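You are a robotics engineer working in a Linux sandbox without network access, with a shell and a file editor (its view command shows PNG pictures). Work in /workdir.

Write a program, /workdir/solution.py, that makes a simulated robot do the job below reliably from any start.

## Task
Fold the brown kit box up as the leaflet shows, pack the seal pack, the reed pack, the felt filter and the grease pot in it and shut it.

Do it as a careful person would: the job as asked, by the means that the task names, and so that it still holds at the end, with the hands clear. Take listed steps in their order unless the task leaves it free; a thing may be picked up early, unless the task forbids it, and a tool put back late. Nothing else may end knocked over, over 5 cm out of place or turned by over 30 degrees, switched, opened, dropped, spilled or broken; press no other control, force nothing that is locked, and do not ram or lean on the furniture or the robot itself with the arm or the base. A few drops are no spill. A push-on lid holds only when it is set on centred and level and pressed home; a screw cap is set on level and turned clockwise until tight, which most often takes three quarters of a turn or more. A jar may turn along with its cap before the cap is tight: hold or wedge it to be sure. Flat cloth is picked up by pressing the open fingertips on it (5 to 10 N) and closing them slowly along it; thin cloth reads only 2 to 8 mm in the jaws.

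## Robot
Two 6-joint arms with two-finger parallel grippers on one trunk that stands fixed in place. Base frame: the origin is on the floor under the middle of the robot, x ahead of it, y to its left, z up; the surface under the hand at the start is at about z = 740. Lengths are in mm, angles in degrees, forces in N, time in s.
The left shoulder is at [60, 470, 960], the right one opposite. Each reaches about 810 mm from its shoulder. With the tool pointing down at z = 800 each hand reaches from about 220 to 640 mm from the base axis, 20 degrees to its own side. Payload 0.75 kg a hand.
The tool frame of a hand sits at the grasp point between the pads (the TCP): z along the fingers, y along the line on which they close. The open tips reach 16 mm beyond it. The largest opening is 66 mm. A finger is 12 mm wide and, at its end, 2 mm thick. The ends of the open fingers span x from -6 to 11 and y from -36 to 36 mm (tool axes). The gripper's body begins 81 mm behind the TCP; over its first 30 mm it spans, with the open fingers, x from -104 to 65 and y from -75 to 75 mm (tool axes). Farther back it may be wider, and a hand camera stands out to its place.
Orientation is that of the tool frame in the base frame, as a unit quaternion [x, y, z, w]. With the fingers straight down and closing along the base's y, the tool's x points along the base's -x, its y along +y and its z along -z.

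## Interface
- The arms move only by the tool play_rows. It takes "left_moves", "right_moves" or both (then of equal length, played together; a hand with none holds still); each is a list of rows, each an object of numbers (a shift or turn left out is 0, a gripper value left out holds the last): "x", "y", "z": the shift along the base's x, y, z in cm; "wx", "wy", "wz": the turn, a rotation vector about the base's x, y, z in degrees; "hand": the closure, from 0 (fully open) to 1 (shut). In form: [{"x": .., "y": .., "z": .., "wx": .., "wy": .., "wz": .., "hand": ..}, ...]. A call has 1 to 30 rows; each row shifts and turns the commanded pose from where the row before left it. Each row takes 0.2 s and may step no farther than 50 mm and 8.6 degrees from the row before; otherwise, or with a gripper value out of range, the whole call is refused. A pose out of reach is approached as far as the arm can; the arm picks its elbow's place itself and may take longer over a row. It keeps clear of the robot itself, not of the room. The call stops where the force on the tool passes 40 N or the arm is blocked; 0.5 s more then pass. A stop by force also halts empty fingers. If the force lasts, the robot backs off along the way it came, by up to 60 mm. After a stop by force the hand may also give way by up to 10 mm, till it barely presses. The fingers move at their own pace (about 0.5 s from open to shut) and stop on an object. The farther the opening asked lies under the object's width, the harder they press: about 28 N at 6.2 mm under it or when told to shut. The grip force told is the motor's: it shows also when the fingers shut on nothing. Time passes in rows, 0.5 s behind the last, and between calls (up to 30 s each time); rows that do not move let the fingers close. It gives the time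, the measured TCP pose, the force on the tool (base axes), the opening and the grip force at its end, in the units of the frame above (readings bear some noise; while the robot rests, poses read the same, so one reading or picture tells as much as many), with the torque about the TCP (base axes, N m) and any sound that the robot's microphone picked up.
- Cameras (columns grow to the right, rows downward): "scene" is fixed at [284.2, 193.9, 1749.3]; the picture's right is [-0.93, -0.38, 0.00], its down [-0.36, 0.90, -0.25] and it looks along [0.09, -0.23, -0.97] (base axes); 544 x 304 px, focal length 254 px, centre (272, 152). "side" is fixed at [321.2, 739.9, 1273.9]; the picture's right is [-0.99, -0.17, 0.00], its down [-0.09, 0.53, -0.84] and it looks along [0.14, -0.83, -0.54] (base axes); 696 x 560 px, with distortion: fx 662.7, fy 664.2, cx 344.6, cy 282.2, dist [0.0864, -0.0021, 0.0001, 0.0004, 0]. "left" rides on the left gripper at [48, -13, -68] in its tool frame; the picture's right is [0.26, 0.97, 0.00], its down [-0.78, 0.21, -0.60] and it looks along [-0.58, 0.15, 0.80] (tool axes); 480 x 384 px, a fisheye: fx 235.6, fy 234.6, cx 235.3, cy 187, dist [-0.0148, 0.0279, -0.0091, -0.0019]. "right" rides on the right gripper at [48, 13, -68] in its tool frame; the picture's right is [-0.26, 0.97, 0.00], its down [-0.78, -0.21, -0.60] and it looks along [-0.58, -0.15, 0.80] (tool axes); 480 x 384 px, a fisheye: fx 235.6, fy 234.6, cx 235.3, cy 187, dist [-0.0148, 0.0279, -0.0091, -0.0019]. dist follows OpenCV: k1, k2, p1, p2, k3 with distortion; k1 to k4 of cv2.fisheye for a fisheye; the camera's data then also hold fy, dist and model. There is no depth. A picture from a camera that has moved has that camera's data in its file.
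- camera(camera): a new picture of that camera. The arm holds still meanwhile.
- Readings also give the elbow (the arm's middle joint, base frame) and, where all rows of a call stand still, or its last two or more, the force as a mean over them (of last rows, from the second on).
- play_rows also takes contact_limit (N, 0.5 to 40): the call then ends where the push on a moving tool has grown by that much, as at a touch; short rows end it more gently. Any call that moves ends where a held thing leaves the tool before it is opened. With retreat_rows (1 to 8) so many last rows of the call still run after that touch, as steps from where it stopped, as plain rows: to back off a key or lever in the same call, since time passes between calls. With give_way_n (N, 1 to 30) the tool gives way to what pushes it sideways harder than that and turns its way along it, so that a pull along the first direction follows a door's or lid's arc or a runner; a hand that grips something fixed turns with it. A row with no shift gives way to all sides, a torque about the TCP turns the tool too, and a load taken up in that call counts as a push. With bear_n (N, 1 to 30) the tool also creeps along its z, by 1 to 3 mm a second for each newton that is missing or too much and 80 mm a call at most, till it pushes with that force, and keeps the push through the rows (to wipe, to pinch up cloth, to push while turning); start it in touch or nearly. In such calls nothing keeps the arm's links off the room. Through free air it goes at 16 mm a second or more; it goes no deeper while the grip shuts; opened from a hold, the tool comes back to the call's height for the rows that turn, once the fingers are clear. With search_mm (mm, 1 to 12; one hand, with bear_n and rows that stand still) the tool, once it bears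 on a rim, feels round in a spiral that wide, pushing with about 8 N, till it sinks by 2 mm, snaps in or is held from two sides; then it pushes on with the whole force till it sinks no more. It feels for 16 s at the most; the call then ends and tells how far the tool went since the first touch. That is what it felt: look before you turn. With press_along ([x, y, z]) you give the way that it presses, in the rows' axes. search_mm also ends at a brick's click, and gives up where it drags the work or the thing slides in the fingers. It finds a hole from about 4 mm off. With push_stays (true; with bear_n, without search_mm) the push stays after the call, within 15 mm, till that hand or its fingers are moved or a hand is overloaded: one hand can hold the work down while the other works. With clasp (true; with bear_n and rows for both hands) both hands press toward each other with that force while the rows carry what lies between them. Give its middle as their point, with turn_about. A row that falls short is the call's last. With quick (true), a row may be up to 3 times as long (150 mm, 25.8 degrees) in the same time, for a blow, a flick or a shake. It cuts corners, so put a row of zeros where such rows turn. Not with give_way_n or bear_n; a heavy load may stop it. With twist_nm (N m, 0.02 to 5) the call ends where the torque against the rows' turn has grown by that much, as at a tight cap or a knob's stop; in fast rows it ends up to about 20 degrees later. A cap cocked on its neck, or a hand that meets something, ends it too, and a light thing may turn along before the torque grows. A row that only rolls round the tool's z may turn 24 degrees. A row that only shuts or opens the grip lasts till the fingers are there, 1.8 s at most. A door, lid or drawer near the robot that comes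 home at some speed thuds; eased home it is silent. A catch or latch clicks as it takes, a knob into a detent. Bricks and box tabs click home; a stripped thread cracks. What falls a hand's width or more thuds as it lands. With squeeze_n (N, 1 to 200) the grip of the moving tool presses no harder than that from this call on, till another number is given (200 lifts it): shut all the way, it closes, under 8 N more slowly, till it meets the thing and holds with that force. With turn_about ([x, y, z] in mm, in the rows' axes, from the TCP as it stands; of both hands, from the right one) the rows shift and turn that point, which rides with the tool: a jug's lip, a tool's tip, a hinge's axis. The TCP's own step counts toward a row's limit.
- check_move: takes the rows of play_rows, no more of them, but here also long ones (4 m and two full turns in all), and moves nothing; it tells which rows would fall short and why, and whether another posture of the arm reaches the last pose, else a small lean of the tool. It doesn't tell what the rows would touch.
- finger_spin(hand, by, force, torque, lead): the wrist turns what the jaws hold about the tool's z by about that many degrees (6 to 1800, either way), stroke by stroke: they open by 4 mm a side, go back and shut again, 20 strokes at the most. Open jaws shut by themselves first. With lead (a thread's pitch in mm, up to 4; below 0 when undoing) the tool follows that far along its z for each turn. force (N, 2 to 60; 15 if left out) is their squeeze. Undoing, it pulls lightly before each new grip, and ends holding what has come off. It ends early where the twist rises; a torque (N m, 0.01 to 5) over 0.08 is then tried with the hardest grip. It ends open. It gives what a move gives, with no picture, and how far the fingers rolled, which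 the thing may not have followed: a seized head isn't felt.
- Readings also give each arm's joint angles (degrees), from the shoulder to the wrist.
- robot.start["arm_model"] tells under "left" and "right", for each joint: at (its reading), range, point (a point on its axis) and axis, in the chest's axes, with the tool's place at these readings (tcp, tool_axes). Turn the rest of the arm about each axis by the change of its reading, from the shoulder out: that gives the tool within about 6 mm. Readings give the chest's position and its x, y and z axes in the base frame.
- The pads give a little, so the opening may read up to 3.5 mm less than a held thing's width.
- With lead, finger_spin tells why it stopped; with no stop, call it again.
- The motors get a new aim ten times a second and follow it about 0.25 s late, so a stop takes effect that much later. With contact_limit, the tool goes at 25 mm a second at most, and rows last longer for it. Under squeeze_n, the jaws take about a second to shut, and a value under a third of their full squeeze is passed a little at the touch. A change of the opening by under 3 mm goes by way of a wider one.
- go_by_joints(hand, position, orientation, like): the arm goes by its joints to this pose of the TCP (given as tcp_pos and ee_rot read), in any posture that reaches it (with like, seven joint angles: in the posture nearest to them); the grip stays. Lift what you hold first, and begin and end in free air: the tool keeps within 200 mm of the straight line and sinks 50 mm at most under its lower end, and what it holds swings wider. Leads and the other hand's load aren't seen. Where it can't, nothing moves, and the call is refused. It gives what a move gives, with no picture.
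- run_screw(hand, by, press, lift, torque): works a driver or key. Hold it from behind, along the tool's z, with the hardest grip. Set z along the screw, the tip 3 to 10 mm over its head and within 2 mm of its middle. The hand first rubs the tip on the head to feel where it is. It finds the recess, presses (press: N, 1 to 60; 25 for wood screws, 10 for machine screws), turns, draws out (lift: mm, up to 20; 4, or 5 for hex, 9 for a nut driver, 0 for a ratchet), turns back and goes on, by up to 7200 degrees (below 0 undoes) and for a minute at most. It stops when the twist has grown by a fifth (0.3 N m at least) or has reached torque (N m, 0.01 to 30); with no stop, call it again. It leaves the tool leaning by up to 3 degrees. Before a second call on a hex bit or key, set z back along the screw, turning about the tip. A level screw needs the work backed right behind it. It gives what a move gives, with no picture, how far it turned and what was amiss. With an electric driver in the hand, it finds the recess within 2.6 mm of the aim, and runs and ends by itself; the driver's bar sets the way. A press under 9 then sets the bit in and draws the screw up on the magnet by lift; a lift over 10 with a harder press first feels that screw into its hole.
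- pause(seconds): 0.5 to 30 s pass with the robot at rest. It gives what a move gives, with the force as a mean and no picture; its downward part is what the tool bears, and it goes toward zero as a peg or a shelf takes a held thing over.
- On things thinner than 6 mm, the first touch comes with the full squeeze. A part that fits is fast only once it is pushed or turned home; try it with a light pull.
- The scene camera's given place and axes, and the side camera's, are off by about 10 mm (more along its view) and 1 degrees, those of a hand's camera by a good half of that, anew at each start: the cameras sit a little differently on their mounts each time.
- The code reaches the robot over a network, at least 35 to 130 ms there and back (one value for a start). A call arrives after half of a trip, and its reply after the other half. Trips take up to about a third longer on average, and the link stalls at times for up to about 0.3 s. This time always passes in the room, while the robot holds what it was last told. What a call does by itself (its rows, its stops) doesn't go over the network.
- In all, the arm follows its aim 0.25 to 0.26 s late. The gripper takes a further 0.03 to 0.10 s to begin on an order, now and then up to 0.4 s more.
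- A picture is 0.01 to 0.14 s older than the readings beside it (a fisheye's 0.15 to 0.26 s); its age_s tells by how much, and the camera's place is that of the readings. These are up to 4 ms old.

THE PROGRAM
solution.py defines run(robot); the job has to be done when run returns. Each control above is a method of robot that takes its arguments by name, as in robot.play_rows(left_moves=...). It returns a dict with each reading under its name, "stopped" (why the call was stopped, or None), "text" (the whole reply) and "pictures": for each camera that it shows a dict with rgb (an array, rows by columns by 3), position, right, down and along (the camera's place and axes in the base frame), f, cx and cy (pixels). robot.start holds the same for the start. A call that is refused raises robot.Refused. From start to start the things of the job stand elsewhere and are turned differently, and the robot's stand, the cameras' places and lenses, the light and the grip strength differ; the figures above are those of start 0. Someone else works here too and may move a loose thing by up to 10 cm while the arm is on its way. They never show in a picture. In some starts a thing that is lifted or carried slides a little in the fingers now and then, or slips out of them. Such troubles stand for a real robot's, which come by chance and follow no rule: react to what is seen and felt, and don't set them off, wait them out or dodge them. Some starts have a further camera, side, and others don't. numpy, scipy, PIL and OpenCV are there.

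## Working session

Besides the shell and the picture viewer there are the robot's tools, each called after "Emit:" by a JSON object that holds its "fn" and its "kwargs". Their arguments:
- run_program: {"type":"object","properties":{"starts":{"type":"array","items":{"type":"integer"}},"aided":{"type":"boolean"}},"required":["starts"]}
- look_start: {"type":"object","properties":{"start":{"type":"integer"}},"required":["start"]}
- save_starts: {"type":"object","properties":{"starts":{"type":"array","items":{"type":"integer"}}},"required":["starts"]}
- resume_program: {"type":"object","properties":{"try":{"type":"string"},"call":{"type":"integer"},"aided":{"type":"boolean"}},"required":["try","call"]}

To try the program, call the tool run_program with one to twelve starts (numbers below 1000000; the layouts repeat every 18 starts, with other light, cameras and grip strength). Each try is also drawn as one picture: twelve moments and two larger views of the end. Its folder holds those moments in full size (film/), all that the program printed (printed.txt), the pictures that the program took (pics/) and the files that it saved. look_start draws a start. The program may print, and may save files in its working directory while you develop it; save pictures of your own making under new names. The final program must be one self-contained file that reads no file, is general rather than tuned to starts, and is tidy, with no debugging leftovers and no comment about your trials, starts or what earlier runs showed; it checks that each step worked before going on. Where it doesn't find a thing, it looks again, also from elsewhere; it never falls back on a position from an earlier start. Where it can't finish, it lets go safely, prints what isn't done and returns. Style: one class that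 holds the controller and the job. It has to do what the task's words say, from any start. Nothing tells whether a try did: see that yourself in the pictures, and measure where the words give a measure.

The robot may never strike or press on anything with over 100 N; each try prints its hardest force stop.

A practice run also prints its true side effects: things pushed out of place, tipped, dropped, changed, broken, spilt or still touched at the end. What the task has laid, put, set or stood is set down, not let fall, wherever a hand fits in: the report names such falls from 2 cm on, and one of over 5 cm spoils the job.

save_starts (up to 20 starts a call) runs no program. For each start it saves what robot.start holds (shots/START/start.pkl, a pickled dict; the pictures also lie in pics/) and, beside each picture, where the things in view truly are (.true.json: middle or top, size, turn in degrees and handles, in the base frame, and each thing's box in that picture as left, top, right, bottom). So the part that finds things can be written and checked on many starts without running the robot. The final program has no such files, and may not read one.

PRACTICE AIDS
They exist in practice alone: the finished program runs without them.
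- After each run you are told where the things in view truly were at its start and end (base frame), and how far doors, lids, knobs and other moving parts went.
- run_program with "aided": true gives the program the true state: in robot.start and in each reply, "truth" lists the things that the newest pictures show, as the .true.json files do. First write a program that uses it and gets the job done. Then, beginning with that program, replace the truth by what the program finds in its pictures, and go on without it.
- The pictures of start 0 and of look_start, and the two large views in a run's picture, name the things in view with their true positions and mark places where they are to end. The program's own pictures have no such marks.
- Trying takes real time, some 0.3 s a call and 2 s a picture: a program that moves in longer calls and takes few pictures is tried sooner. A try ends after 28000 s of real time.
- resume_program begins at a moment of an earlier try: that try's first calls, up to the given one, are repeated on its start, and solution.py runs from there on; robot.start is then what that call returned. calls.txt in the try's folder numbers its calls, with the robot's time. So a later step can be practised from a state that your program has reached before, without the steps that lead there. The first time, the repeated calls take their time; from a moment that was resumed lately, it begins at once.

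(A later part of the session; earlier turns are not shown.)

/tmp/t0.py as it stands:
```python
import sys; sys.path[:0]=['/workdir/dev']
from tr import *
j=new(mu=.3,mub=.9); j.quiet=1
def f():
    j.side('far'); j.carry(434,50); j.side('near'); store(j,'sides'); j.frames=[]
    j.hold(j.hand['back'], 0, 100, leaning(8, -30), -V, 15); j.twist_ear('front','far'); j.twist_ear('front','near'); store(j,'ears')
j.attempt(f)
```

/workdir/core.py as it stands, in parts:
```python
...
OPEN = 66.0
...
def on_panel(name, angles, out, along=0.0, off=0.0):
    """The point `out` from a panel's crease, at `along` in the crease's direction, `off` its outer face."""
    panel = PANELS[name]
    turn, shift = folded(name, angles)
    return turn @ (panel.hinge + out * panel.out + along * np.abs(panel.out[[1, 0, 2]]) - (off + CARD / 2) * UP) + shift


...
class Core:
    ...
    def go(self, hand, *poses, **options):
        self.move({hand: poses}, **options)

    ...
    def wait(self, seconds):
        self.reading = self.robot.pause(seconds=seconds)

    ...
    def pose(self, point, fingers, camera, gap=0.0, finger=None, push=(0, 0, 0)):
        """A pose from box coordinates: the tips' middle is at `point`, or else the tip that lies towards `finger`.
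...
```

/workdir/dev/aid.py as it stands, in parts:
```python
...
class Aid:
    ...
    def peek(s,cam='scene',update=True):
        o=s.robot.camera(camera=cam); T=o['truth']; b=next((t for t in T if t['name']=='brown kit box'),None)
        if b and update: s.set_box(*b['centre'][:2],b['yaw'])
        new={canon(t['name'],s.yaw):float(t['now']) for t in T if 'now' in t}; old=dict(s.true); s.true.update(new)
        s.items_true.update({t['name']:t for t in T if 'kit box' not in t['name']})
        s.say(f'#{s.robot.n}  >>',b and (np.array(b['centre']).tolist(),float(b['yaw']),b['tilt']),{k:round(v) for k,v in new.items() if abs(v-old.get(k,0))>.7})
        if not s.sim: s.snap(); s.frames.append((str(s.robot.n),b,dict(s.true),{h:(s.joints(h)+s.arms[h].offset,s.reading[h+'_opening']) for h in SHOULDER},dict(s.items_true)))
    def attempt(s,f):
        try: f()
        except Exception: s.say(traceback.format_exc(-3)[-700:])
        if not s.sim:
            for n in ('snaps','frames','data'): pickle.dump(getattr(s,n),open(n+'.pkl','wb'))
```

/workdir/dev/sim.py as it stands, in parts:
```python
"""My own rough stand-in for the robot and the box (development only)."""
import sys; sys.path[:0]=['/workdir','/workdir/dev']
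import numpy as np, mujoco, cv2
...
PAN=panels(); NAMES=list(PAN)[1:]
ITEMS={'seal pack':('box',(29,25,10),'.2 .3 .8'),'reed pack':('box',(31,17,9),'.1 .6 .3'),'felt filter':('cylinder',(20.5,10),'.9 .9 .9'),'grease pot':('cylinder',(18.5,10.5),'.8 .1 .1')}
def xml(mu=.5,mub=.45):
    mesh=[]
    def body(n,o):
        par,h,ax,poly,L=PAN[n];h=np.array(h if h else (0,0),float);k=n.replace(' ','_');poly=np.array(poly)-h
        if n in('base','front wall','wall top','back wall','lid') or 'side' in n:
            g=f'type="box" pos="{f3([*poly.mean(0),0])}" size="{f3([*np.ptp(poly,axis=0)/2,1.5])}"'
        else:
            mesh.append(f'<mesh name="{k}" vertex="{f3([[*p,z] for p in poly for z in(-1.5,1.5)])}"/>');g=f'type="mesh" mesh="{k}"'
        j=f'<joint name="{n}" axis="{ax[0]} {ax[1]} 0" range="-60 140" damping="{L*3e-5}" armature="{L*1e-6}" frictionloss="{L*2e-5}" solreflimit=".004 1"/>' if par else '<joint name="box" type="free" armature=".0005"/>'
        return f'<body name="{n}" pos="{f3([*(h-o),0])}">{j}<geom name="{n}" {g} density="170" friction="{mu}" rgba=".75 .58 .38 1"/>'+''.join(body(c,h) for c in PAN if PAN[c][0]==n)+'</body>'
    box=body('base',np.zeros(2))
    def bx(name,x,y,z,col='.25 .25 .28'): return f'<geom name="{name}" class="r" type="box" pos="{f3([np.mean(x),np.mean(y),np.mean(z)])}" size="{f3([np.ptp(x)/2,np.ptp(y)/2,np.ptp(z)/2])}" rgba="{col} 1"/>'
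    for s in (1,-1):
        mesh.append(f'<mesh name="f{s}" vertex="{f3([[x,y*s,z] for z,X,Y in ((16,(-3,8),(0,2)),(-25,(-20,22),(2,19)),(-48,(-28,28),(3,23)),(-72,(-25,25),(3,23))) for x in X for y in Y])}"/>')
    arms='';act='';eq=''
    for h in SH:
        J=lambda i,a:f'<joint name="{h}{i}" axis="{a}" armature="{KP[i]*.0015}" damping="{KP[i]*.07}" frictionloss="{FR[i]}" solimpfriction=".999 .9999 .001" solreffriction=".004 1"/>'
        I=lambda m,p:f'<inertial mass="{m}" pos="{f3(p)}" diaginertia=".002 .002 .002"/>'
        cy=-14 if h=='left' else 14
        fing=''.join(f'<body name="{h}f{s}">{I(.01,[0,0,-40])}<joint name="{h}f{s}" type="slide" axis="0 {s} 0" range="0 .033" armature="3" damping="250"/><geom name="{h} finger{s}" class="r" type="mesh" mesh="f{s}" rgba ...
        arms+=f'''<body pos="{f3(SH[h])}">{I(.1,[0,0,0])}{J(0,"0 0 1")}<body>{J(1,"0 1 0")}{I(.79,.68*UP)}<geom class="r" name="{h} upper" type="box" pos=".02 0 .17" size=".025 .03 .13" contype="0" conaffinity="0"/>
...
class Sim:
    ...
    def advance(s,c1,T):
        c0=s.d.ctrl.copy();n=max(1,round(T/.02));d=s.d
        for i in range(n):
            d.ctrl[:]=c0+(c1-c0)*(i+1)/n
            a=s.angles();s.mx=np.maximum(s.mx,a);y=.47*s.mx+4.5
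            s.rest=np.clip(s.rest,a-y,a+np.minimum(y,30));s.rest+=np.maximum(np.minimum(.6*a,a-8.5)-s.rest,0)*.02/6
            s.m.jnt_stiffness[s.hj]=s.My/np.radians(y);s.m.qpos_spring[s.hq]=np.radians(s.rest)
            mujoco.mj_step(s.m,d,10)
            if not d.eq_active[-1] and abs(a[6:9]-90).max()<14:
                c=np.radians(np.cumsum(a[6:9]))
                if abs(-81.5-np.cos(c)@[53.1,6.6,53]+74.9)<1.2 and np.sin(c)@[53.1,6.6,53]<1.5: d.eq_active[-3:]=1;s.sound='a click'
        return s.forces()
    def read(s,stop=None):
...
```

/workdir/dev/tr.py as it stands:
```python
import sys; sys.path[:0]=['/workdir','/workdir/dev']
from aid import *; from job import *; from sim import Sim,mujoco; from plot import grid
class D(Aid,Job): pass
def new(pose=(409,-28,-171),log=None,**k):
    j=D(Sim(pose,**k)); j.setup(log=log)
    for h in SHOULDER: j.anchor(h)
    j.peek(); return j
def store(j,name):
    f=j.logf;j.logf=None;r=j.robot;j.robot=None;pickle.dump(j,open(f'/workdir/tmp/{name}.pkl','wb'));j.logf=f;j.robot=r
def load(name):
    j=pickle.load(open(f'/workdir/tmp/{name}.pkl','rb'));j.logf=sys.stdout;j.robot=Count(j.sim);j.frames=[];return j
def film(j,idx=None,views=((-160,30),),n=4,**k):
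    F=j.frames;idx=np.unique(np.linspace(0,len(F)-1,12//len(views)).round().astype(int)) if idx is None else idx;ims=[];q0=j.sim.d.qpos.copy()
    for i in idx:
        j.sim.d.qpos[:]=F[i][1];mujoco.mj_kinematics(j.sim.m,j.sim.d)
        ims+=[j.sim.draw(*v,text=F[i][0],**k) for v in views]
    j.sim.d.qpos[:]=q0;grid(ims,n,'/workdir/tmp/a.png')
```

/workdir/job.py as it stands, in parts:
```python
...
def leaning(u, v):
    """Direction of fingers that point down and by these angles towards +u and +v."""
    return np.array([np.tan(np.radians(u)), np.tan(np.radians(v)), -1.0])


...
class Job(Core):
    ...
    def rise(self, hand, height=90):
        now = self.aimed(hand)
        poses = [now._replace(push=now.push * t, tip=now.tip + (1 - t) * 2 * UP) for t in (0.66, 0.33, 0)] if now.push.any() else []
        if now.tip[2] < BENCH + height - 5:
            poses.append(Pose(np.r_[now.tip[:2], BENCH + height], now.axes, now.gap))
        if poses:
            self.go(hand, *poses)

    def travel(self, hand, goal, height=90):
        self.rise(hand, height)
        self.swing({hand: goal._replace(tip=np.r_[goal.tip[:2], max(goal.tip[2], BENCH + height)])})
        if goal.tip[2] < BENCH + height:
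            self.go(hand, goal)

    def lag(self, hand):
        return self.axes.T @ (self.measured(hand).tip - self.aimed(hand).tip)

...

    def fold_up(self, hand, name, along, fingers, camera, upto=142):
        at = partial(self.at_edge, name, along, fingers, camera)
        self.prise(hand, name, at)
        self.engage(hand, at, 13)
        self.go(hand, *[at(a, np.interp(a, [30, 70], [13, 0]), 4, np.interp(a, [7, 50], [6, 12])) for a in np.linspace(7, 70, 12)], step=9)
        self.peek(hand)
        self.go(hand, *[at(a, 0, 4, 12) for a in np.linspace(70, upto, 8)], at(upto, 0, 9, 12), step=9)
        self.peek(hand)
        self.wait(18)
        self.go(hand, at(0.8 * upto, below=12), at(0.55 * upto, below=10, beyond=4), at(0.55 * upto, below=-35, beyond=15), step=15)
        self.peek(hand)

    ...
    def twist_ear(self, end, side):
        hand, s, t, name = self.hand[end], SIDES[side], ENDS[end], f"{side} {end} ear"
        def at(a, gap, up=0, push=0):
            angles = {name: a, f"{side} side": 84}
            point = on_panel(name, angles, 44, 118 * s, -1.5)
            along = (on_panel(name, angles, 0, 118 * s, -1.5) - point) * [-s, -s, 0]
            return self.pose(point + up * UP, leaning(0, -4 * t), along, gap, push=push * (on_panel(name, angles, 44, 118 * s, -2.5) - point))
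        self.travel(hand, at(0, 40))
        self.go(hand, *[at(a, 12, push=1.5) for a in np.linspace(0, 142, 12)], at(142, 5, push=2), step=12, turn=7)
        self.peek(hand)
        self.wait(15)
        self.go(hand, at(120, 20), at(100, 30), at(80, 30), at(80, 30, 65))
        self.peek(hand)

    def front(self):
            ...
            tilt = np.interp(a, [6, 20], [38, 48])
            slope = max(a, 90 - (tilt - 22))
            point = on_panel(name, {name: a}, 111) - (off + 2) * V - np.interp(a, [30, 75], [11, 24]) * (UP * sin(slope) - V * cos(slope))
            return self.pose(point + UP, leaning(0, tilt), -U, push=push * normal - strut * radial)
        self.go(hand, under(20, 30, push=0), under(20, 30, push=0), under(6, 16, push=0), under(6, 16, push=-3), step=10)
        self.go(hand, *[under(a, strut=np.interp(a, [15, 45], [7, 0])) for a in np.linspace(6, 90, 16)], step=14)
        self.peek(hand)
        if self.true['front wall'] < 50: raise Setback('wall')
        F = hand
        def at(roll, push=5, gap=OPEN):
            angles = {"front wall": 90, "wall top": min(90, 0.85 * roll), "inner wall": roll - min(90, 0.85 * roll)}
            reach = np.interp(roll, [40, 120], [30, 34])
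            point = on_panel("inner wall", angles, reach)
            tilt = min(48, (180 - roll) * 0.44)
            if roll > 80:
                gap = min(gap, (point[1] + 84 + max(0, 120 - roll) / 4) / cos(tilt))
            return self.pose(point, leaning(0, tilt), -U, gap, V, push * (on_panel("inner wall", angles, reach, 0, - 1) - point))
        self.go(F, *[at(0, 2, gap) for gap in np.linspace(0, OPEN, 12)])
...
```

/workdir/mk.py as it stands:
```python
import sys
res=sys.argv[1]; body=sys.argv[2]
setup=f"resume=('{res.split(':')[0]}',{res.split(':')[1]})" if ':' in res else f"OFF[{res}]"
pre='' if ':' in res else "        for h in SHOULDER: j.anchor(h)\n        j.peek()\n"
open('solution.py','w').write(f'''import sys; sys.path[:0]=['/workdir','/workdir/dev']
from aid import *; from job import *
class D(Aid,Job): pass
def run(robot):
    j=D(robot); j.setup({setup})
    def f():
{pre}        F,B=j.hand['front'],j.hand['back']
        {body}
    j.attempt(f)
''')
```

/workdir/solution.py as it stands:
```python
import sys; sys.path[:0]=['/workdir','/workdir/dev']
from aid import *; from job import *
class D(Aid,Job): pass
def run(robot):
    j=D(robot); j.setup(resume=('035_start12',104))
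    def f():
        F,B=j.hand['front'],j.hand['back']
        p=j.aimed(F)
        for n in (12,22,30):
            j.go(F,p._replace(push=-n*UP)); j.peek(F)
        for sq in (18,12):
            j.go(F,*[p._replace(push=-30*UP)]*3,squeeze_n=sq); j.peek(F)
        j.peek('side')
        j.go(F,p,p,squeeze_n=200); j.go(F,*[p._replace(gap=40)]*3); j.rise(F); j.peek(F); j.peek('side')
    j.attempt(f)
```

```bash
cd /workdir && grep -h '>>' runs/02[3-7]_*/log.txt | cut -c1-150 | tail -50; cat runs/025_start12/log.txt | head -24
```

```text
#3  >> ([409.0, -28.0, 741.0], -171.0, 0) {}
#10  >> ([410.0, -28.0, 741.0], -171.0, 0) {}
#19  >> ([409.0, -28.0, 741.0], -171.0, 0) {}
#21  >> ([406.0, -28.0, 741.0], -170.0, 0) {}
#23  >> ([402.0, -26.0, 741.0], -168.0, 0) {}
#25  >> ([402.0, -26.0, 741.0], -168.0, 0) {}
#27  >> ([402.0, -27.0, 741.0], -168.0, 0) {}
#30  >> ([402.0, -27.0, 741.0], -168.0, 0) {}
#3  >> ([449.0, 33.0, 741.0], 168.0, 0) {}
#3  >> ([409.0, -28.0, 741.0], -171.0, 0) {}
#12  >> ([409.0, -28.0, 741.0], -171.0, 0) {'far side': 4}
#14  >> ([409.0, -28.0, 741.0], -171.0, 0) {'far side': 10}
#16  >> ([409.0, -28.0, 741.0], -171.0, 0) {}
#18  >> ([409.0, -28.0, 741.0], -171.0, 0) {}
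#20  >> ([409.0, -28.0, 741.0], -171.0, 0) {}
#22  >> ([409.0, -28.0, 741.0], -171.0, 0) {}
#24  >> ([409.0, -28.0, 741.0], -171.0, 0) {}
#27  >> ([409.0, -28.0, 741.0], -171.0, 0) {}
#36  >> ([409.0, -28.0, 742.0], -171.0, 0) {}
#38  >> ([414.0, -28.0, 742.0], -171.0, 0) {}
#40  >> ([414.0, -22.0, 742.0], -171.0, 0) {}
#3  >> ([409.0, -28.0, 741.0], -171.0, 0) {}
#12  >> ([409.0, -28.0, 741.0], -171.0, 0) {}
#14  >> ([409.0, -28.0, 741.0], -171.0, 0) {}
#22  >> ([409.0, -28.0, 741.0], -171.0, 0) {'far side': 23}
#24  >> ([409.0, -28.0, 741.0], -171.0, 0) {'far side': 6}
#32  >> ([409.0, -28.0, 741.0], -171.0, 0) {'far side': 28}
#34  >> ([409.0, -28.0, 741.0], -171.0, 0) {'far side': 49}
#36  >> ([409.0, -28.0, 741.0], -171.0, 0) {'far side': 21}
#38  >> ([409.0, -28.0, 741.0], -171.0, 0) {'far side': 66}
#40  >> ([409.0, -28.0, 741.0], -171.0, 0) {'far side': 135}
#43  >> ([409.0, -28.0, 741.0], -171.0, 0) {'far side': 80}
#3  >> ([409.0, -28.0, 741.0], -171.0, 0) {}
#12  >> ([408.0, -27.0, 741.0], -170.0, 0) {'far side': 16}
#14  >> ([408.0, -27.0, 741.0], -170.0, 0) {'far side': 2}
#18  >> ([408.0, -27.0, 741.0], -170.0, 0) {'far side': 61}
#20  >> ([408.0, -27.0, 741.0], -170.0, 0) {'far side': 135}
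#23  >> ([407.0, -27.0, 741.0], -170.0, 0) {'far side': 81}
#31  >> ([446.0, 48.0, 742.0], -180.0, 0) {'far side': 82}
#40  >> ([447.0, 48.0, 741.0], -180.0, 0) {'near side': 20, 'far side': 81}
#42  >> ([447.0, 47.0, 741.0], -180.0, 0) {'near side': 4, 'far side': 81}
#46  >> ([448.0, 47.0, 741.0], -180.0, 0) {'near side': 70, 'far side': 81}
#48  >> ([448.0, 47.0, 741.0], -180.0, 0) {'near side': 140, 'near front ear': -9, 'far side': 81, 'near back ear': -9}
#51  >> ([448.0, 47.0, 741.0], -180.0, 0) {'near side': 84, 'far side': 81}
#60  >> ([448.0, 47.0, 741.0], -180.0, 0) {'far front ear': 142, 'far side': 79, 'near side': 84}
#63  >> ([448.0, 47.0, 741.0], -180.0, 0) {'far front ear': 86, 'far side': 78, 'near side': 84}
#67  >> ([448.0, 47.0, 741.0], -180.0, 0) {'near front ear': 139, 'near side': 84, 'far front ear': 86, 'far side': 78}
#70  >> ([449.0, 47.0, 741.0], -180.0, 0) {'near front ear': 84, 'near side': 82, 'far front ear': 86}
#71  >> ([449.0, 47.0, 741.0], -180.0, 0) {'near front ear': 84, 'near side': 82, 'far front ear': 86}
#3  >> ([409.0, -28.0, 741.0], -171.0, 0) {}
#4 7s travel:20 B [  2. -12.  88.] e [ 1.9 -2.2 -2.1] f [-6.  5.  3.] g0
#5 9s travel:21 B [ -3. -10.  27.] e [-2.6 -0.1 -2.9] f [ 2. -0.  3.] g0
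#6 11s hold:12 B [  1. -13.   7.] e [ 0.8 -3.1  2. ] f [ 4. -1. 20.] g0
#7 16s travel:20 F [121. -31.  88.] e [ 0.4  0.2 -2.4] f [-11. -13.   2.] g66
#8 18s travel:21 F [121. -32.  27.] e [ 0.2 -0.6 -5. ] f [-3. -4.  3.] g66
#9 20s prise:28 F [124. -31.   2.] e [ 2.7  0.4 -4.2] f [-5. -5.  3.] g66
#10 22s prise:29 F [111. -33.   3.] e [-0.6 -1.9 -3.3] f [14.  6. -2.] g66
#11 23s prise:31 F [111. -34.   6.] e [-0.7 -2.4 -4.1] f [17. 10. -6.] g66
#12  >> ([409.0, -28.0, 741.0], -171.0, 0) {'far side': 4}
#13 25s prise:31 F [111. -34.  12.] e [-0.4 -2.4 -4.2] f [19. 13. -8.] g66
#14  >> ([409.0, -28.0, 741.0], -171.0, 0) {'far side': 10}
#15 26s prise:31 F [ 92. -27.  15.] e [-17.7   4.4 -10. ] f [ 9. 11. -7.] g66
#16  >> ([409.0, -28.0, 741.0], -171.0, 0) {}
#17 29s prise:31 F [ 81. -32.  23.] e [-16.3   0.  -22. ] f [12. 14. -6.] g66
#18  >> ([409.0, -28.0, 741.0], -171.0, 0) {}
#19 31s sweep:40 F [124. -47.   7.] e [ 2.1 -0.  -1.7] f [-8. -8.  4.] g66
#20  >> ([409.0, -28.0, 741.0], -171.0, 0) {}
#21 34s sweep:42 F [ 74. -44.  44.] e [-4.3  2.3 -0.6] f [11. 13. -4.] g66
#22  >> ([409.0, -28.0, 741.0], -171.0, 0) {}
#23 37s sweep:44 F [ 22. -48.  23.] e [-4.6 -1.  -9.8] f [ 6. 10. -2.] g66
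#24  >> ([409.0, -28.0, 741.0], -171.0, 0) {}
#26 55s sweep:47 F [ 91. -46.  93.] e [1.  0.5 1. ] f [-1. -1. -5.] g66
#27  >> ([409.0, -28.0, 741.0], -171.0, 0) {}
```

```bash
cd /workdir && sed -i 's|s.m.jnt_stiffness\[s.hj\]=s.My/np.radians(y)|s.m.jnt_stiffness[s.hj]=s.My*(.88+np.minimum(s.mx,90)/180)/np.radians(y)|' dev/sim.py && python3 - <<'E'
s=open('job.py').read()
i=s.index("        F = hand\n        def at(roll")
s=s[:i]+'''
    def roll(self):
        F = self.hand["front"]
        def at(roll, reach, push=5, pull=0, gap=OPEN, wall=88):
            angles = {"front wall": wall, "wall top": min(90, 0.85 * roll), "inner wall": roll - min(90, 0.85 * roll)}
            point = on_panel("inner wall", angles, reach)
            tilt = min(48, (180 - roll) * 0.44)
            return self.pose(point, leaning(0, tilt), -U, gap, V, on_panel("inner wall", angles, reach + pull, 0, -push) - point)
        self.go(F, *[at(0, 30, 2, gap=gap) for gap in np.linspace(0, OPEN, 12)])
        self.go(F, *[at(a, np.interp(a, [30, 90], [28, 14]), np.interp(a, [40, 90], [5, 16])) for a in np.linspace(5, 90, 10)], step=12)
        self.peek(F)
        self.go(F, *[at(92, 14, 22, gap=gap) for gap in np.linspace(OPEN, 30, 10)])
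        self.peek(F)
        self.wait(8)
        for A in ((98, 114), (122, 138), (146, 154)):
            self.go(F, *[at(a, np.interp(a, [90, 120, 154], [14, 22, 42]), np.interp(a, [90, 120, 154], [20, 11, 4]), np.interp(a, [90, 120, 154], [0, 8, 12]), 30) for a in np.arange(A[0], A[1] + 1, 8)], step=12)
            self.peek(F)
        self.go(F, at(164, 43, 2, 15, 22), at(172, 44, 0, 15, 15), at(180, 45, 0, 15, 10), *[at(180, 45, 0, 15, 10)._replace(gap=0)] * 4)
        self.peek(F)
        self.go(F, *[at(180, 42, 0, 0, 10)._replace(gap=40)] * 3)
        self.rise(F)
        self.peek(F); self.peek('side')
'''
open('job.py','w').write(s)
E
cat > /tmp/t.py <<'E'
import sys; sys.path[:0]=['/workdir/dev']
from tr import *; from sim import NAMES,PAN
j=load('ears')
for n in ('right side','left side'): j.sim.rest[NAMES.index(n)]=79
for n in PAN: j.sim.m.geom(n).friction[0]=float(sys.argv[1])
def f():
    j.front(); j.quiet=0; j.verbose=1; j.frames=[]; j.roll(); store(j,'front')
j.attempt(f); film(j)
E
python3 /tmp/t.py .3 | tail -n +4; python3 /tmp/t.py .45 | tail -n +4
```

```text
#16 223s roll:125 F [   1. -108.   67.] e [ 1.3 -0.3  0.6] f [ 1. -1.  7.] g66 [ 0. -3.  3.]
#17 226s roll:126 F [  0. -89.  34.] e [ 0.5 -0.6 -3.2] f [ 2. -1. 10.] g66 [ 2.  0. 15.]
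#18  >> ([441.9, 46.9, 741.3], -179.5, 0) {'near side': 90, 'near front ear': 88, 'far side': 90, 'far front ear': 88, 'front wall': 64, 'wall top': 67, 'inner wall': 49}
#19 228s roll:128 F [  0. -79.  42.] e [ 0.2 -4.7 -6.3] f [-0. -4. 13.] g39 [ 2. -4. 17.]
#20  >> ([441.8, 46.8, 741.3], -179.5, 0) {'front wall': 66, 'wall top': 54, 'inner wall': 64}
#22 237s roll:132 F [  1. -75.  41.] e [ 0.8 -4.7 -0.5] f [ -7. -11.  19.] g36 [ 0. -5. 11.]
#23  >> ([441.8, 46.8, 741.4], -179.5, 0) {'near side': 91, 'far side': 91, 'front wall': 75, 'wall top': 46, 'inner wall': 76}
#24 238s roll:132 F [  1. -69.  30.] e [ 1.5 -2.2  2.4] f [ -7. -11.  19.] g31 [ 0. -4. 12.]
#25  >> ([441.9, 46.7, 741.4], -179.5, 0) {'near side': 89, 'far side': 89, 'front wall': 87, 'wall top': 69, 'inner wall': 70}
#26 239s roll:132 F [ -1. -68.  17.] e [-0.8  2.5  1.9] f [-5. -7. 16.] g31 [2. 1. 8.]
#27  >> ([441.9, 46.7, 741.4], -179.5, 0) {'front wall': 88, 'wall top': 76, 'inner wall': 75}
#28 241s roll:134 F [ -0. -78.  11.] e [-0.2  0.2  1. ] f [-6. -7. 18.] g9 [ 1.  1. 10.]
  ** ['a click']
#29  >> ([441.8, 46.7, 741.4], -179.5, 0) {'near side': 90, 'far side': 90, 'front wall': 90, 'wall top': 90, 'inner wall': 90}
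#30 242s roll:136 F [  0. -78.  15.] e [0.1 0.5 2.5] f [-1. -1. -4.] g40 [0. 0. 0.]
#31 244s rise:24 F [  1. -78.  94.] e [0.7 1.1 3.8] f [-1. -1. -3.] g40 [0. 0. 0.]
#32  >> ([441.8, 46.7, 741.4], -179.5, 0) {}
#33  >> ([441.8, 46.7, 741.4], -179.5, 0) {}
#16 223s roll:125 F [   1. -108.   67.] e [ 1.3 -0.3  0.6] f [ 1. -1.  7.] g66 [ 0. -3.  3.]
#17 226s roll:126 F [ -0. -87.  34.] e [-0.3  1.  -3.4] f [2. 2. 9.] g66 [ 3.  3. 13.]
#18  >> ([441.9, 46.9, 741.4], -179.5, 0) {'near side': 89, 'near front ear': 88, 'far side': 89, 'far front ear': 88, 'front wall': 66, 'wall top': 63, 'inner wall': 52}
#19 228s roll:128 F [ -0. -79.  41.] e [-0.3 -4.2 -7.2] f [ 1. -3. 12.] g38 [ 2. -3. 16.]
#20  >> ([441.7, 46.9, 741.3], -179.5, 0) {'near side': 90, 'far side': 90, 'front wall': 68, 'wall top': 51, 'inner wall': 68}
#22 237s roll:132 F [ -0. -75.  40.] e [-0.  -4.8 -0.9] f [ -8. -12.  18.] g36 [-1. -5. 11.]
#23  >> ([441.8, 46.9, 741.4], -179.5, 0) {'near side': 92, 'near front ear': 89, 'far side': 92, 'far front ear': 89, 'front wall': 76, 'wall top': 44, 'inner wall': 79}
#24 238s roll:132 F [  1. -70.  30.] e [ 0.9 -2.6  2.2] f [ -8. -11.  20.] g31 [ 0. -3. 12.]
#25  >> ([441.8, 46.8, 741.4], -179.5, 0) {'near side': 90, 'far side': 90, 'front wall': 86, 'wall top': 64, 'inner wall': 75}
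#26 239s roll:132 F [ -1. -68.  17.] e [-0.7  2.6  1.9] f [-6. -7. 16.] g31 [2. 1. 8.]
#27  >> ([441.8, 46.8, 741.4], -179.5, 0) {'near side': 88, 'far side': 88, 'front wall': 88, 'wall top': 72, 'inner wall': 79}
#28 241s roll:134 F [ -1. -78.  10.] e [-1.   0.8  0.1] f [-3.  1. 15.] g8 [3.9 8.  7. ]
  ** ['a click']
#29  >> ([441.7, 46.9, 741.4], -179.4, 0) {'near side': 90, 'far side': 90, 'front wall': 90, 'wall top': 90, 'inner wall': 90}
#30 242s roll:136 F [  0. -77.  16.] e [0.3 1.9 3.4] f [ 1.  1. -5.] g40 [0. 0. 0.]
#31 244s rise:24 F [ -0. -77.  93.] e [-0.   1.6  3.3] f [-1. -2. -4.] g40 [0. 0. 0.]
#32  >> ([441.7, 46.9, 741.4], -179.4, 0) {}
#33  >> ([441.7, 46.9, 741.4], -179.4, 0) {}
```

```bash
cd /workdir && python3 mk.py 035_start12:92 "j.roll()"
```

```text
(no output)
```

Emit:
{"fn": "resume_program", "kwargs": {"try": "035_start12", "call": 92, "aided": true}}

```text
start 12: the program ran to its end; ended at 272 s after 18 calls; force stops 0; side effects: kit box is still touched; picture: runs/037_start12/film.png
truly, at the start (base frame, mm): brown kit box middle [409.0, -28.0, 741.0], turned -171.0 degrees; seal pack middle [495.0, 354.0, 750.0], turned -125.0 degrees; brown kit box inside top [409.0, -30.0, 743.0], turned -171.0 degrees; reed pack middle [653.0, 356.0, 749.0], turned -38.0 degrees; felt filter middle [459.0, -431.0, 750.0], turned 19.0 degrees; grease pot middle [387.0, -447.0, 750.0], turned -8.0 degrees; brown kit box inner wall middle [383.0, 137.0, 741.0], turned to -0.0 degrees (shut 90.0, open 0.0); brown kit box wall top middle [388.0, 108.0, 741.0], turned to -0.0 degrees (shut 90.0, open 0.0); brown kit box front wall middle [392.0, 79.0, 741.0], turned to -0.0 degrees (shut 90.0, open 0.0); brown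 kit box right front ear middle [276.0, 59.0, 741.0], turned to -0.0 degrees (shut 90.0, open 0.0); brown kit box right back ear middle [309.0, -153.0, 741.0], turned to 0.0 degrees (shut 90.0, open 0.0); brown kit box right side middle [292.0, -47.0, 741.0], turned to 0.0 degrees (shut 90.0, open 0.0); brown kit box left front ear middle [509.0, 96.0, 741.0], turned to -0.0 degrees (shut 90.0, open 0.0); brown kit box right lid wing middle [337.0, -257.0, 741.0], turned to 0.0 degrees (shut 90.0, open 0.0); brown kit box back wall middle [426.0, -135.0, 741.0], turned to -0.0 degrees (shut 90.0, open 0.0); brown kit box lid middle [442.0, -237.0, 741.0], turned to 0.0 degrees (shut 90.0, open 0.0)
truly, at the end (base frame, mm): brown kit box middle [450.0, 47.0, 741.0], turned 180.0 degrees; seal pack middle [495.0, 354.0, 750.0], turned -125.0 degrees; brown kit box inside top [450.0, 45.0, 743.0], turned 180.0 degrees; reed pack middle [653.0, 356.0, 749.0], turned -38.0 degrees; felt filter middle [459.0, -431.0, 750.0], turned 19.0 degrees; grease pot middle [387.0, -447.0, 750.0], turned -8.0 degrees; brown kit box inner wall middle [451.0, 143.0, 805.0], turned to 65.8 degrees (shut 90.0, open 0.0); brown kit box back wall middle [450.0, -62.0, 742.0], turned to 0.3 degrees (shut 90.0, open 0.0); brown kit box wall top middle [451.0, 163.0, 786.0], turned to 25.5 degrees (shut 90.0, open 0.0); brown kit box front wall middle [451.0, 145.0, 762.0], turned to 50.6 degrees (shut 90.0, open 0.0); brown kit box left front ear middle [517.0, 126.0, 772.0], turned to 86.0 degrees (shut 90.0, open 0.0); brown kit box right front ear middle [386.0, 128.0, 771.0], turned to 83.6 degrees (shut 90.0, open 0.0); brown kit box right back ear middle [355.0, -60.0, 768.0], turned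 to -0.4 degrees (shut 90.0, open 0.0); brown kit box left back ear middle [545.0, -62.0, 768.0], turned to -1.0 degrees (shut 90.0, open 0.0); brown kit box right side middle [356.0, 47.0, 768.0], turned to 84.7 degrees (shut 90.0, open 0.0); brown kit box left side middle [546.0, 46.0, 768.0], turned to 81.7 degrees (shut 90.0, open 0.0)
truly, parts that move: brown kit box inner wall turns from 90 (shut) to 0 (open) degrees: -0 at the start, -0.2 to 122.9 on the way, 65.8 at the end; brown kit box wall top turns from 90 (shut) to 0 (open) degrees: -0 at the start, -0.3 to 56.3 on the way, 25.5 at the end; brown kit box front wall turns from 90 (shut) to 0 (open) degrees: -0 at the start, -0.1 to 90.6 on the way, 50.6 at the end; brown kit box right front ear turns from 90 (shut) to 0 (open) degrees: -0 at the start, -0 to 91.9 on the way, 83.6 at the end; brown kit box right back ear turns from 90 (shut) to 0 (open) degrees: 0 at the start, -0.5 to 0 on the way, -0.4 at the end; brown kit box right side turns from 90 (shut) to 0 (open) degrees: 0 at the start, 0 to 87.6 on the way, 84.7 at the end; brown kit box left front ear turns from 90 (shut) to 0 (open) degrees: -0 at the start, -0 to 91.9 on the way, 86 at the end; brown kit box right lid wing turns from 90 (shut) to 0 (open) degrees: 0 at the start, 0 to 0 on the way, 0 at the end
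```

```bash
cd /workdir && ./L
```

```text
#93 248s roll:125 F [   0. -106.   66.] e [ 0.3  2.3 -1. ] f [2. 0. 5.] g66
#94 251s roll:126 F [ -0. -86.  37.] e [-0.5  2.4 -0.3] f [-2. -2.  6.] g66
#95  >> ([450.0, 46.0, 741.0], 180.0, 0) {'wall top': 30, 'front wall': 86, 'inner wall': 60, 'far front ear': 89, 'near front ear': 89, 'far side': 79}
#96 253s roll:128 F [ -1. -76.  46.] e [-0.8 -1.3 -2.2] f [-2. -1.  6.] g31
#97  >> ([450.0, 46.0, 741.0], 180.0, 0) {'wall top': 27, 'inner wall': 71, 'far side': 80}
#99 264s roll:132 F [ -0. -70.  41.] e [-0.4  0.1  0.2] f [-4. -6.  9.] g31
#100  >> ([450.0, 47.0, 741.0], 180.0, 0) {'wall top': 23, 'inner wall': 90, 'front wall': 90, 'far front ear': 91, 'near front ear': 91, 'far side': 82}
#101 265s roll:132 F [ -0. -67.  34.] e [-0.1  0.3  6.3] f [-14. -16.  20.] g31
#102  >> ([450.0, 47.0, 741.0], 180.0, 0) {'wall top': 26, 'inner wall': 101, 'front wall': 91, 'far front ear': 92, 'near front ear': 92, 'near side': 83, 'far side': 83}
#103 267s roll:132 F [  0. -66.  20.] e [0.3 4.1 4.9] f [-10.  -9.  14.] g33
#104  >> ([450.0, 47.0, 741.0], 180.0, 0) {'inner wall': 111, 'front wall': 89, 'wall top': 30, 'far front ear': 90, 'near front ear': 90, 'near side': 85, 'far side': 85}
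#105 270s roll:134 F [  0. -78.  14.] e [0.2 0.9 3.7] f [-6. -6. 15.] g8
#106  >> ([450.0, 47.0, 741.0], 180.0, 0) {'inner wall': 123, 'front wall': 91, 'wall top': 56, 'near side': 87, 'far side': 87}
#107 271s roll:136 F [ -1. -76.  13.] e [-0.6  3.2 -0.2] f [-2.  0. -5.] g40
#108 272s rise:24 F [ -1. -78.  87.] e [-0.6  0.7 -2.9] f [-2. -1. -5.] g40
#109  >> ([450.0, 47.0, 741.0], 180.0, 0) {'inner wall': 66, 'wall top': 26, 'front wall': 51, 'far front ear': 86, 'near front ear': 84, 'near side': 85, 'far side': 82}
#110  >> ([450.0, 47.0, 741.0], 180.0, 0) {}
```

```bash
cd /workdir && python3 mk.py 027_start12:48 "at=partial(j.at_edge,'near side',-42, about_z(6) @ leaning(7, 30), about_z(6) @ V)
        for n in (15,22,30):
            j.go(F,at(145,0,n,12)); j.peek(F)
        for k in range(3): j.wait(30)
        j.peek(F)
        j.go(F, at(142,0,9,12), at(115, below=12), at(78, below=10, beyond=4), at(78, below=-35, beyond=15), step=15); j.peek(F); j.wait(30); j.peek(F)"
```

```text
(no output)
```

Emit:
{"fn": "resume_program", "kwargs": {"try": "027_start12", "call": 48, "aided": true}}

```text
start 12: the program ran to its end; ended at 233 s after 14 calls; force stops 0; side effects: kit box is still touched; picture: runs/038_start12/film.png
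truly, at the start (base frame, mm): brown kit box middle [409.0, -28.0, 741.0], turned -171.0 degrees; seal pack middle [495.0, 354.0, 750.0], turned -125.0 degrees; brown kit box inside top [409.0, -30.0, 743.0], turned -171.0 degrees; reed pack middle [653.0, 356.0, 749.0], turned -38.0 degrees; felt filter middle [459.0, -431.0, 750.0], turned 19.0 degrees; grease pot middle [387.0, -447.0, 750.0], turned -8.0 degrees; brown kit box inner wall middle [383.0, 137.0, 741.0], turned to -0.0 degrees (shut 90.0, open 0.0); brown kit box wall top middle [388.0, 108.0, 741.0], turned to -0.0 degrees (shut 90.0, open 0.0); brown kit box front wall middle [392.0, 79.0, 741.0], turned to -0.0 degrees (shut 90.0, open 0.0); brown kit box right front ear middle [276.0, 59.0, 741.0], turned to -0.0 degrees (shut 90.0, open 0.0); brown kit box right back ear middle [309.0, -153.0, 741.0], turned to 0.0 degrees (shut 90.0, open 0.0); brown kit box right side middle [292.0, -47.0, 741.0], turned to 0.0 degrees (shut 90.0, open 0.0); brown kit box left front ear middle [509.0, 96.0, 741.0], turned to -0.0 degrees (shut 90.0, open 0.0); brown kit box right lid wing middle [337.0, -257.0, 741.0], turned to 0.0 degrees (shut 90.0, open 0.0); brown kit box back wall middle [426.0, -135.0, 741.0], turned to -0.0 degrees (shut 90.0, open 0.0); brown kit box lid middle [442.0, -237.0, 741.0], turned to 0.0 degrees (shut 90.0, open 0.0)
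truly, at the end (base frame, mm): brown kit box middle [448.0, 47.0, 741.0], turned 180.0 degrees; seal pack middle [495.0, 354.0, 750.0], turned -125.0 degrees; brown kit box inside top [448.0, 45.0, 743.0], turned 180.0 degrees; reed pack middle [653.0, 356.0, 749.0], turned -38.0 degrees; felt filter middle [459.0, -431.0, 750.0], turned 19.0 degrees; grease pot middle [387.0, -447.0, 750.0], turned -8.0 degrees; brown kit box right side middle [358.0, 47.0, 768.0], turned to 93.6 degrees (shut 90.0, open 0.0); brown kit box left side middle [544.0, 47.0, 768.0], turned to 81.3 degrees (shut 90.0, open 0.0); brown kit box right front ear middle [343.0, 150.0, 769.0], turned to -32.8 degrees (shut 90.0, open 0.0); brown kit box back wall middle [448.0, -61.0, 741.0], turned to 0.1 degrees (shut 90.0, open 0.0); brown kit box front wall middle [448.0, 155.0, 742.0], turned to 0.0 degrees (shut 90.0, open 0.0); brown kit box left back ear middle [544.0, -61.0, 768.0], turned to -1.0 degrees (shut 90.0, open 0.0); brown kit box right back ear middle [341.0, -55.0, 769.0], turned to -36.1 degrees (shut 90.0, open 0.0); brown kit box wall top middle [449.0, 185.0, 742.0], turned to -0.0 degrees (shut 90.0, open 0.0); brown kit box left front ear middle [545.0, 154.0, 768.0], turned to -1.0 degrees (shut 90.0, open 0.0); brown kit box inner wall middle [449.0, 215.0, 742.0], turned to -0.0 degrees (shut 90.0, open 0.0)
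truly, parts that move: brown kit box inner wall turns from 90 (shut) to 0 (open) degrees: -0 at the start, -0 to -0 on the way, -0 at the end; brown kit box wall top turns from 90 (shut) to 0 (open) degrees: -0 at the start, -0 to -0 on the way, -0 at the end; brown kit box front wall turns from 90 (shut) to 0 (open) degrees: -0 at the start, -0 to 0.2 on the way, 0 at the end; brown kit box right front ear turns from 90 (shut) to 0 (open) degrees: -0 at the start, -59.4 to 0.2 on the way, -32.8 at the end; brown kit box right back ear turns from 90 (shut) to 0 (open) degrees: 0 at the start, -64.5 to 0.1 on the way, -36.1 at the end; brown kit box right side turns from 90 (shut) to 0 (open) degrees: 0 at the start, 0 to 156.5 on the way, 93.6 at the end; brown kit box left front ear turns from 90 (shut) to 0 (open) degrees: -0 at the start, -4.6 to -0 on the way, -1 at the end; brown kit box right lid wing turns from 90 (shut) to 0 (open) degrees: 0 at the start, 0 to 0 on the way, 0 at the end
```

```bash
cd /workdir && ./L
```

```text
#49 105s f:10 F [-29. -36.  31.] e [-2.5  2.3 -0.5] f [-16.  -6.  11.] g66
#50  >> ([448.0, 47.0, 741.0], -180.0, 0) {'near side': 143, 'near front ear': -16, 'near back ear': -16}
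#51 106s f:10 F [-28. -37.  30.] e [-1.6  2.1 -1.3] f [-15.  -3.  10.] g66
#52  >> ([448.0, 47.0, 741.0], -180.0, 0) {'near side': 144, 'near front ear': -21, 'near back ear': -21}
#53 108s f:10 F [-26. -37.  27.] e [-0.   1.1 -4. ] f [-14.   4.  13.] g66
#54  >> ([448.0, 47.0, 741.0], -180.0, 0) {'near side': 148, 'near front ear': -29, 'near back ear': -29}
#58  >> ([448.0, 47.0, 741.0], 180.0, 0) {'near side': 156, 'near front ear': -59, 'near back ear': -64}
#59 202s f:13 F [-87. -38.  90.] e [-0.5  0.3 -3.5] f [ 7.  7. -5.] g66
#60  >> ([448.0, 47.0, 741.0], 180.0, 0) {'near side': 94, 'near front ear': -33, 'near back ear': -36}
#62  >> ([448.0, 47.0, 741.0], 180.0, 0) {}
```

```bash
cd /workdir && sed -i 's|range="-60 140"|range="-90 176"|; s|def xml(mu=.5,mub=.45)|def xml(mu=.6,mub=.9)|' dev/sim.py && python3 - <<'E'
s=open('job.py').read()
s=s.replace('''upto=142):''','''upto=153):''')
s=s.replace('''        self.go(hand, *[at(a, 0, 4, 12) for a in np.linspace(70, upto, 8)], at(upto, 0, 9, 12), step=9)
        self.peek(hand)
        self.wait(18)
''','''        self.go(hand, *[at(a, 0, np.interp(a, [130, upto], [4, 20]), 12) for a in np.linspace(70, upto, 12)], step=9)
        self.peek(hand)
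        for _ in range(3):
            self.wait(10)
            self.peek(hand); self.say(self.lag(hand))
''')
s=s.replace("self.go(hand, at(0.8 * upto, below=12),","self.go(hand, at(upto, below=12), at(0.8 * upto, below=12),")
s=s.replace('f"{side} side": 84}','f"{side} side": 88}').replace('''self.travel(hand, at(0, 40))
        self.go(hand, *[at(a, 12, push=1.5) for a in np.linspace(0, 142, 12)]''','''self.travel(hand, at(-12, 60))
        self.go(hand, *[at(a, 12, push=1.5) for a in np.linspace(-12, 142, 12)]''')
open('job.py','w').write(s)
E
sed -i 's/new(mu=.3,mub=.9)/new()/' /tmp/t0.py; python3 /tmp/t0.py; python3 /tmp/t.py .6 | grep '>>'
```

```text
#3  >> ([409.0, -28.0, 741.5], -171.0, 0) {}
#12  >> ([408.6, -27.9, 741.4], -170.9, 0) {'far side': 26}
#14  >> ([408.6, -27.9, 741.4], -170.9, 0) {'far side': 10}
#18  >> ([408.4, -27.9, 741.4], -170.9, 0) {'far side': 69}
#20  >> ([408.3, -27.9, 741.4], -170.8, 0) {'far side': 148, 'far front ear': -8, 'far back ear': -8}
#22  >> ([408.3, -27.9, 741.4], -170.8, 0) {}
[1.1 0.  3.9]
#24  >> ([408.3, -27.9, 741.4], -170.8, 0) {}
[1.1 0.  3.9]
#26  >> ([408.2, -27.9, 741.4], -170.8, 0) {}
[1.5 0.2 3.9]
#28  >> ([408.2, -27.9, 741.4], -170.8, 0) {'far side': 88, 'far front ear': 0, 'far back ear': 0}
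#36  >> ([440.1, 47.6, 741.5], -179.2, 0) {}
#45  >> ([441.0, 47.7, 741.4], -179.3, 0) {'near side': 28}
#47  >> ([441.1, 47.7, 741.4], -179.3, 0) {'near side': 11}
#51  >> ([441.4, 47.6, 741.4], -179.4, 0) {'near side': 70}
#53  >> ([441.6, 47.6, 741.4], -179.4, 0) {'near side': 148, 'near front ear': -8, 'near back ear': -9}
#55  >> ([441.6, 47.6, 741.4], -179.4, 0) {}
[-2.5  1.4  3.6]
#57  >> ([441.7, 47.6, 741.4], -179.4, 0) {}
[-2.5  1.6  3.7]
#59  >> ([441.8, 47.6, 741.4], -179.4, 0) {}
[-2.5  1.6  3.7]
#61  >> ([441.8, 47.6, 741.4], -179.4, 0) {'near side': 89, 'near front ear': 0, 'near back ear': 0}
#71  >> ([441.9, 47.6, 741.5], -179.4, 0) {'far front ear': 140}
#74  >> ([442.0, 47.6, 741.5], -179.4, 0) {'far front ear': 83}
#80  >> ([441.9, 47.5, 741.5], -179.4, 0) {'near front ear': 141}
#83  >> ([441.9, 47.5, 741.5], -179.4, 0) {'near front ear': 84}
#10  >> ([442.3, 46.9, 741.4], -179.5, 0) {'near side': 79, 'far side': 79, 'wall top': 24, 'inner wall': 17}
#12  >> ([442.3, 46.9, 741.4], -179.5, 0) {'wall top': 8, 'inner wall': 5}
#15  >> ([442.4, 46.8, 741.4], -179.5, 0) {'far front ear': 84, 'front wall': 68, 'wall top': 31, 'inner wall': 17}
#18  >> ([442.4, 46.7, 741.3], -179.5, 0) {'near side': 80, 'near front ear': 87, 'far side': 80, 'far front ear': 87, 'front wall': 74, 'wall top': 44, 'inner wall': 54}
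#20  >> ([442.3, 46.8, 741.3], -179.5, 0) {'near side': 84, 'far side': 84, 'wall top': 42, 'inner wall': 66}
#23  >> ([442.3, 46.7, 741.4], -179.5, 0) {'near side': 90, 'near front ear': 89, 'far side': 90, 'far front ear': 89, 'front wall': 77, 'wall top': 46, 'inner wall': 76}
#25  >> ([442.4, 46.7, 741.3], -179.5, 0) {'near side': 87, 'near front ear': 91, 'far side': 87, 'far front ear': 91, 'front wall': 89, 'wall top': 62, 'inner wall': 75}
#27  >> ([442.4, 46.7, 741.4], -179.5, 0) {'near side': 88, 'near front ear': 90, 'far side': 88, 'far front ear': 90, 'front wall': 88, 'wall top': 71, 'inner wall': 79}
#29  >> ([442.1, 46.8, 741.4], -179.4, 0) {'near side': 90, 'far side': 90, 'front wall': 90, 'wall top': 90, 'inner wall': 90}
#32  >> ([442.1, 46.8, 741.4], -179.4, 0) {}
#33  >> ([442.1, 46.8, 741.4], -179.4, 0) {}
```

```bash
cd /workdir && python3 mk.py 12 "j.side('far'); j.carry(434,50); j.side('near'); j.hold(B, 0, 100, leaning(8, -30), -V, 15); j.twist_ear('front','far'); j.twist_ear('front','near'); j.front(); j.roll()"
```

```text
(no output)
```

Emit:
{"fn": "run_program", "kwargs": {"starts": [12], "aided": true}}

```text
start 12: the program ran to its end; ended at 288 s after 116 calls; force stops 0; side effects: kit box is still touched; picture: runs/039_start12/film.png
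truly, at the start (base frame, mm): brown kit box middle [409.0, -28.0, 741.0], turned -171.0 degrees; seal pack middle [495.0, 354.0, 750.0], turned -125.0 degrees; brown kit box inside top [409.0, -30.0, 743.0], turned -171.0 degrees; reed pack middle [653.0, 356.0, 749.0], turned -38.0 degrees; felt filter middle [459.0, -431.0, 750.0], turned 19.0 degrees; grease pot middle [387.0, -447.0, 750.0], turned -8.0 degrees; brown kit box inner wall middle [383.0, 137.0, 741.0], turned to -0.0 degrees (shut 90.0, open 0.0); brown kit box wall top middle [388.0, 108.0, 741.0], turned to -0.0 degrees (shut 90.0, open 0.0); brown kit box front wall middle [392.0, 79.0, 741.0], turned to -0.0 degrees (shut 90.0, open 0.0); brown kit box right front ear middle [276.0, 59.0, 741.0], turned to -0.0 degrees (shut 90.0, open 0.0); brown kit box right back ear middle [309.0, -153.0, 741.0], turned to 0.0 degrees (shut 90.0, open 0.0); brown kit box right side middle [292.0, -47.0, 741.0], turned to 0.0 degrees (shut 90.0, open 0.0); brown kit box left front ear middle [509.0, 96.0, 741.0], turned to -0.0 degrees (shut 90.0, open 0.0); brown kit box right lid wing middle [337.0, -257.0, 741.0], turned to 0.0 degrees (shut 90.0, open 0.0); brown kit box back wall middle [426.0, -135.0, 741.0], turned to -0.0 degrees (shut 90.0, open 0.0); brown kit box lid middle [442.0, -237.0, 741.0], turned to 0.0 degrees (shut 90.0, open 0.0)
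truly, at the end (base frame, mm): brown kit box middle [446.0, 48.0, 741.0], turned 179.0 degrees; seal pack middle [495.0, 354.0, 750.0], turned -125.0 degrees; brown kit box inside top [446.0, 46.0, 743.0], turned 179.0 degrees; reed pack middle [653.0, 356.0, 749.0], turned -38.0 degrees; felt filter middle [459.0, -431.0, 750.0], turned 19.0 degrees; grease pot middle [387.0, -447.0, 750.0], turned -8.0 degrees; brown kit box inner wall middle [447.0, 142.0, 807.0], turned to 30.4 degrees (shut 90.0, open 0.0); brown kit box back wall middle [445.0, -60.0, 741.0], turned to 0.2 degrees (shut 90.0, open 0.0); brown kit box wall top middle [447.0, 162.0, 786.0], turned to 56.0 degrees (shut 90.0, open 0.0); brown kit box front wall middle [447.0, 146.0, 762.0], turned to 50.8 degrees (shut 90.0, open 0.0); brown kit box left front ear middle [509.0, 127.0, 768.0], turned to 87.3 degrees (shut 90.0, open 0.0); brown kit box right front ear middle [385.0, 128.0, 768.0], turned to 87.4 degrees (shut 90.0, open 0.0); brown kit box left side middle [538.0, 47.0, 768.0], turned to 90.1 degrees (shut 90.0, open 0.0); brown kit box right side middle [355.0, 49.0, 768.0], turned to 90.1 degrees (shut 90.0, open 0.0); brown kit box right back ear middle [338.0, -54.0, 768.0], turned to -31.7 degrees (shut 90.0, open 0.0); brown kit box left back ear middle [555.0, -54.0, 768.0], turned to -39.0 degrees (shut 90.0, open 0.0)
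truly, parts that move: brown kit box inner wall turns from 90 (shut) to 0 (open) degrees: -0 at the start, -0 to 61.4 on the way, 30.4 at the end; brown kit box wall top turns from 90 (shut) to 0 (open) degrees: -0 at the start, -0 to 98.4 on the way, 56 at the end; brown kit box front wall turns from 90 (shut) to 0 (open) degrees: -0 at the start, -0.2 to 90.5 on the way, 50.8 at the end; brown kit box right front ear turns from 90 (shut) to 0 (open) degrees: -0 at the start, -58.7 to 143 on the way, 87.4 at the end; brown kit box right back ear turns from 90 (shut) to 0 (open) degrees: 0 at the start, -58.6 to 0.1 on the way, -31.7 at the end; brown kit box right side turns from 90 (shut) to 0 (open) degrees: 0 at the start, 0 to 154.8 on the way, 90.1 at the end; brown kit box left front ear turns from 90 (shut) to 0 (open) degrees: -0 at the start, -63.6 to 144.3 on the way, 87.3 at the end; brown kit box right lid wing turns from 90 (shut) to 0 (open) degrees: 0 at the start, 0 to 0.1 on the way, 0.1 at the end
```

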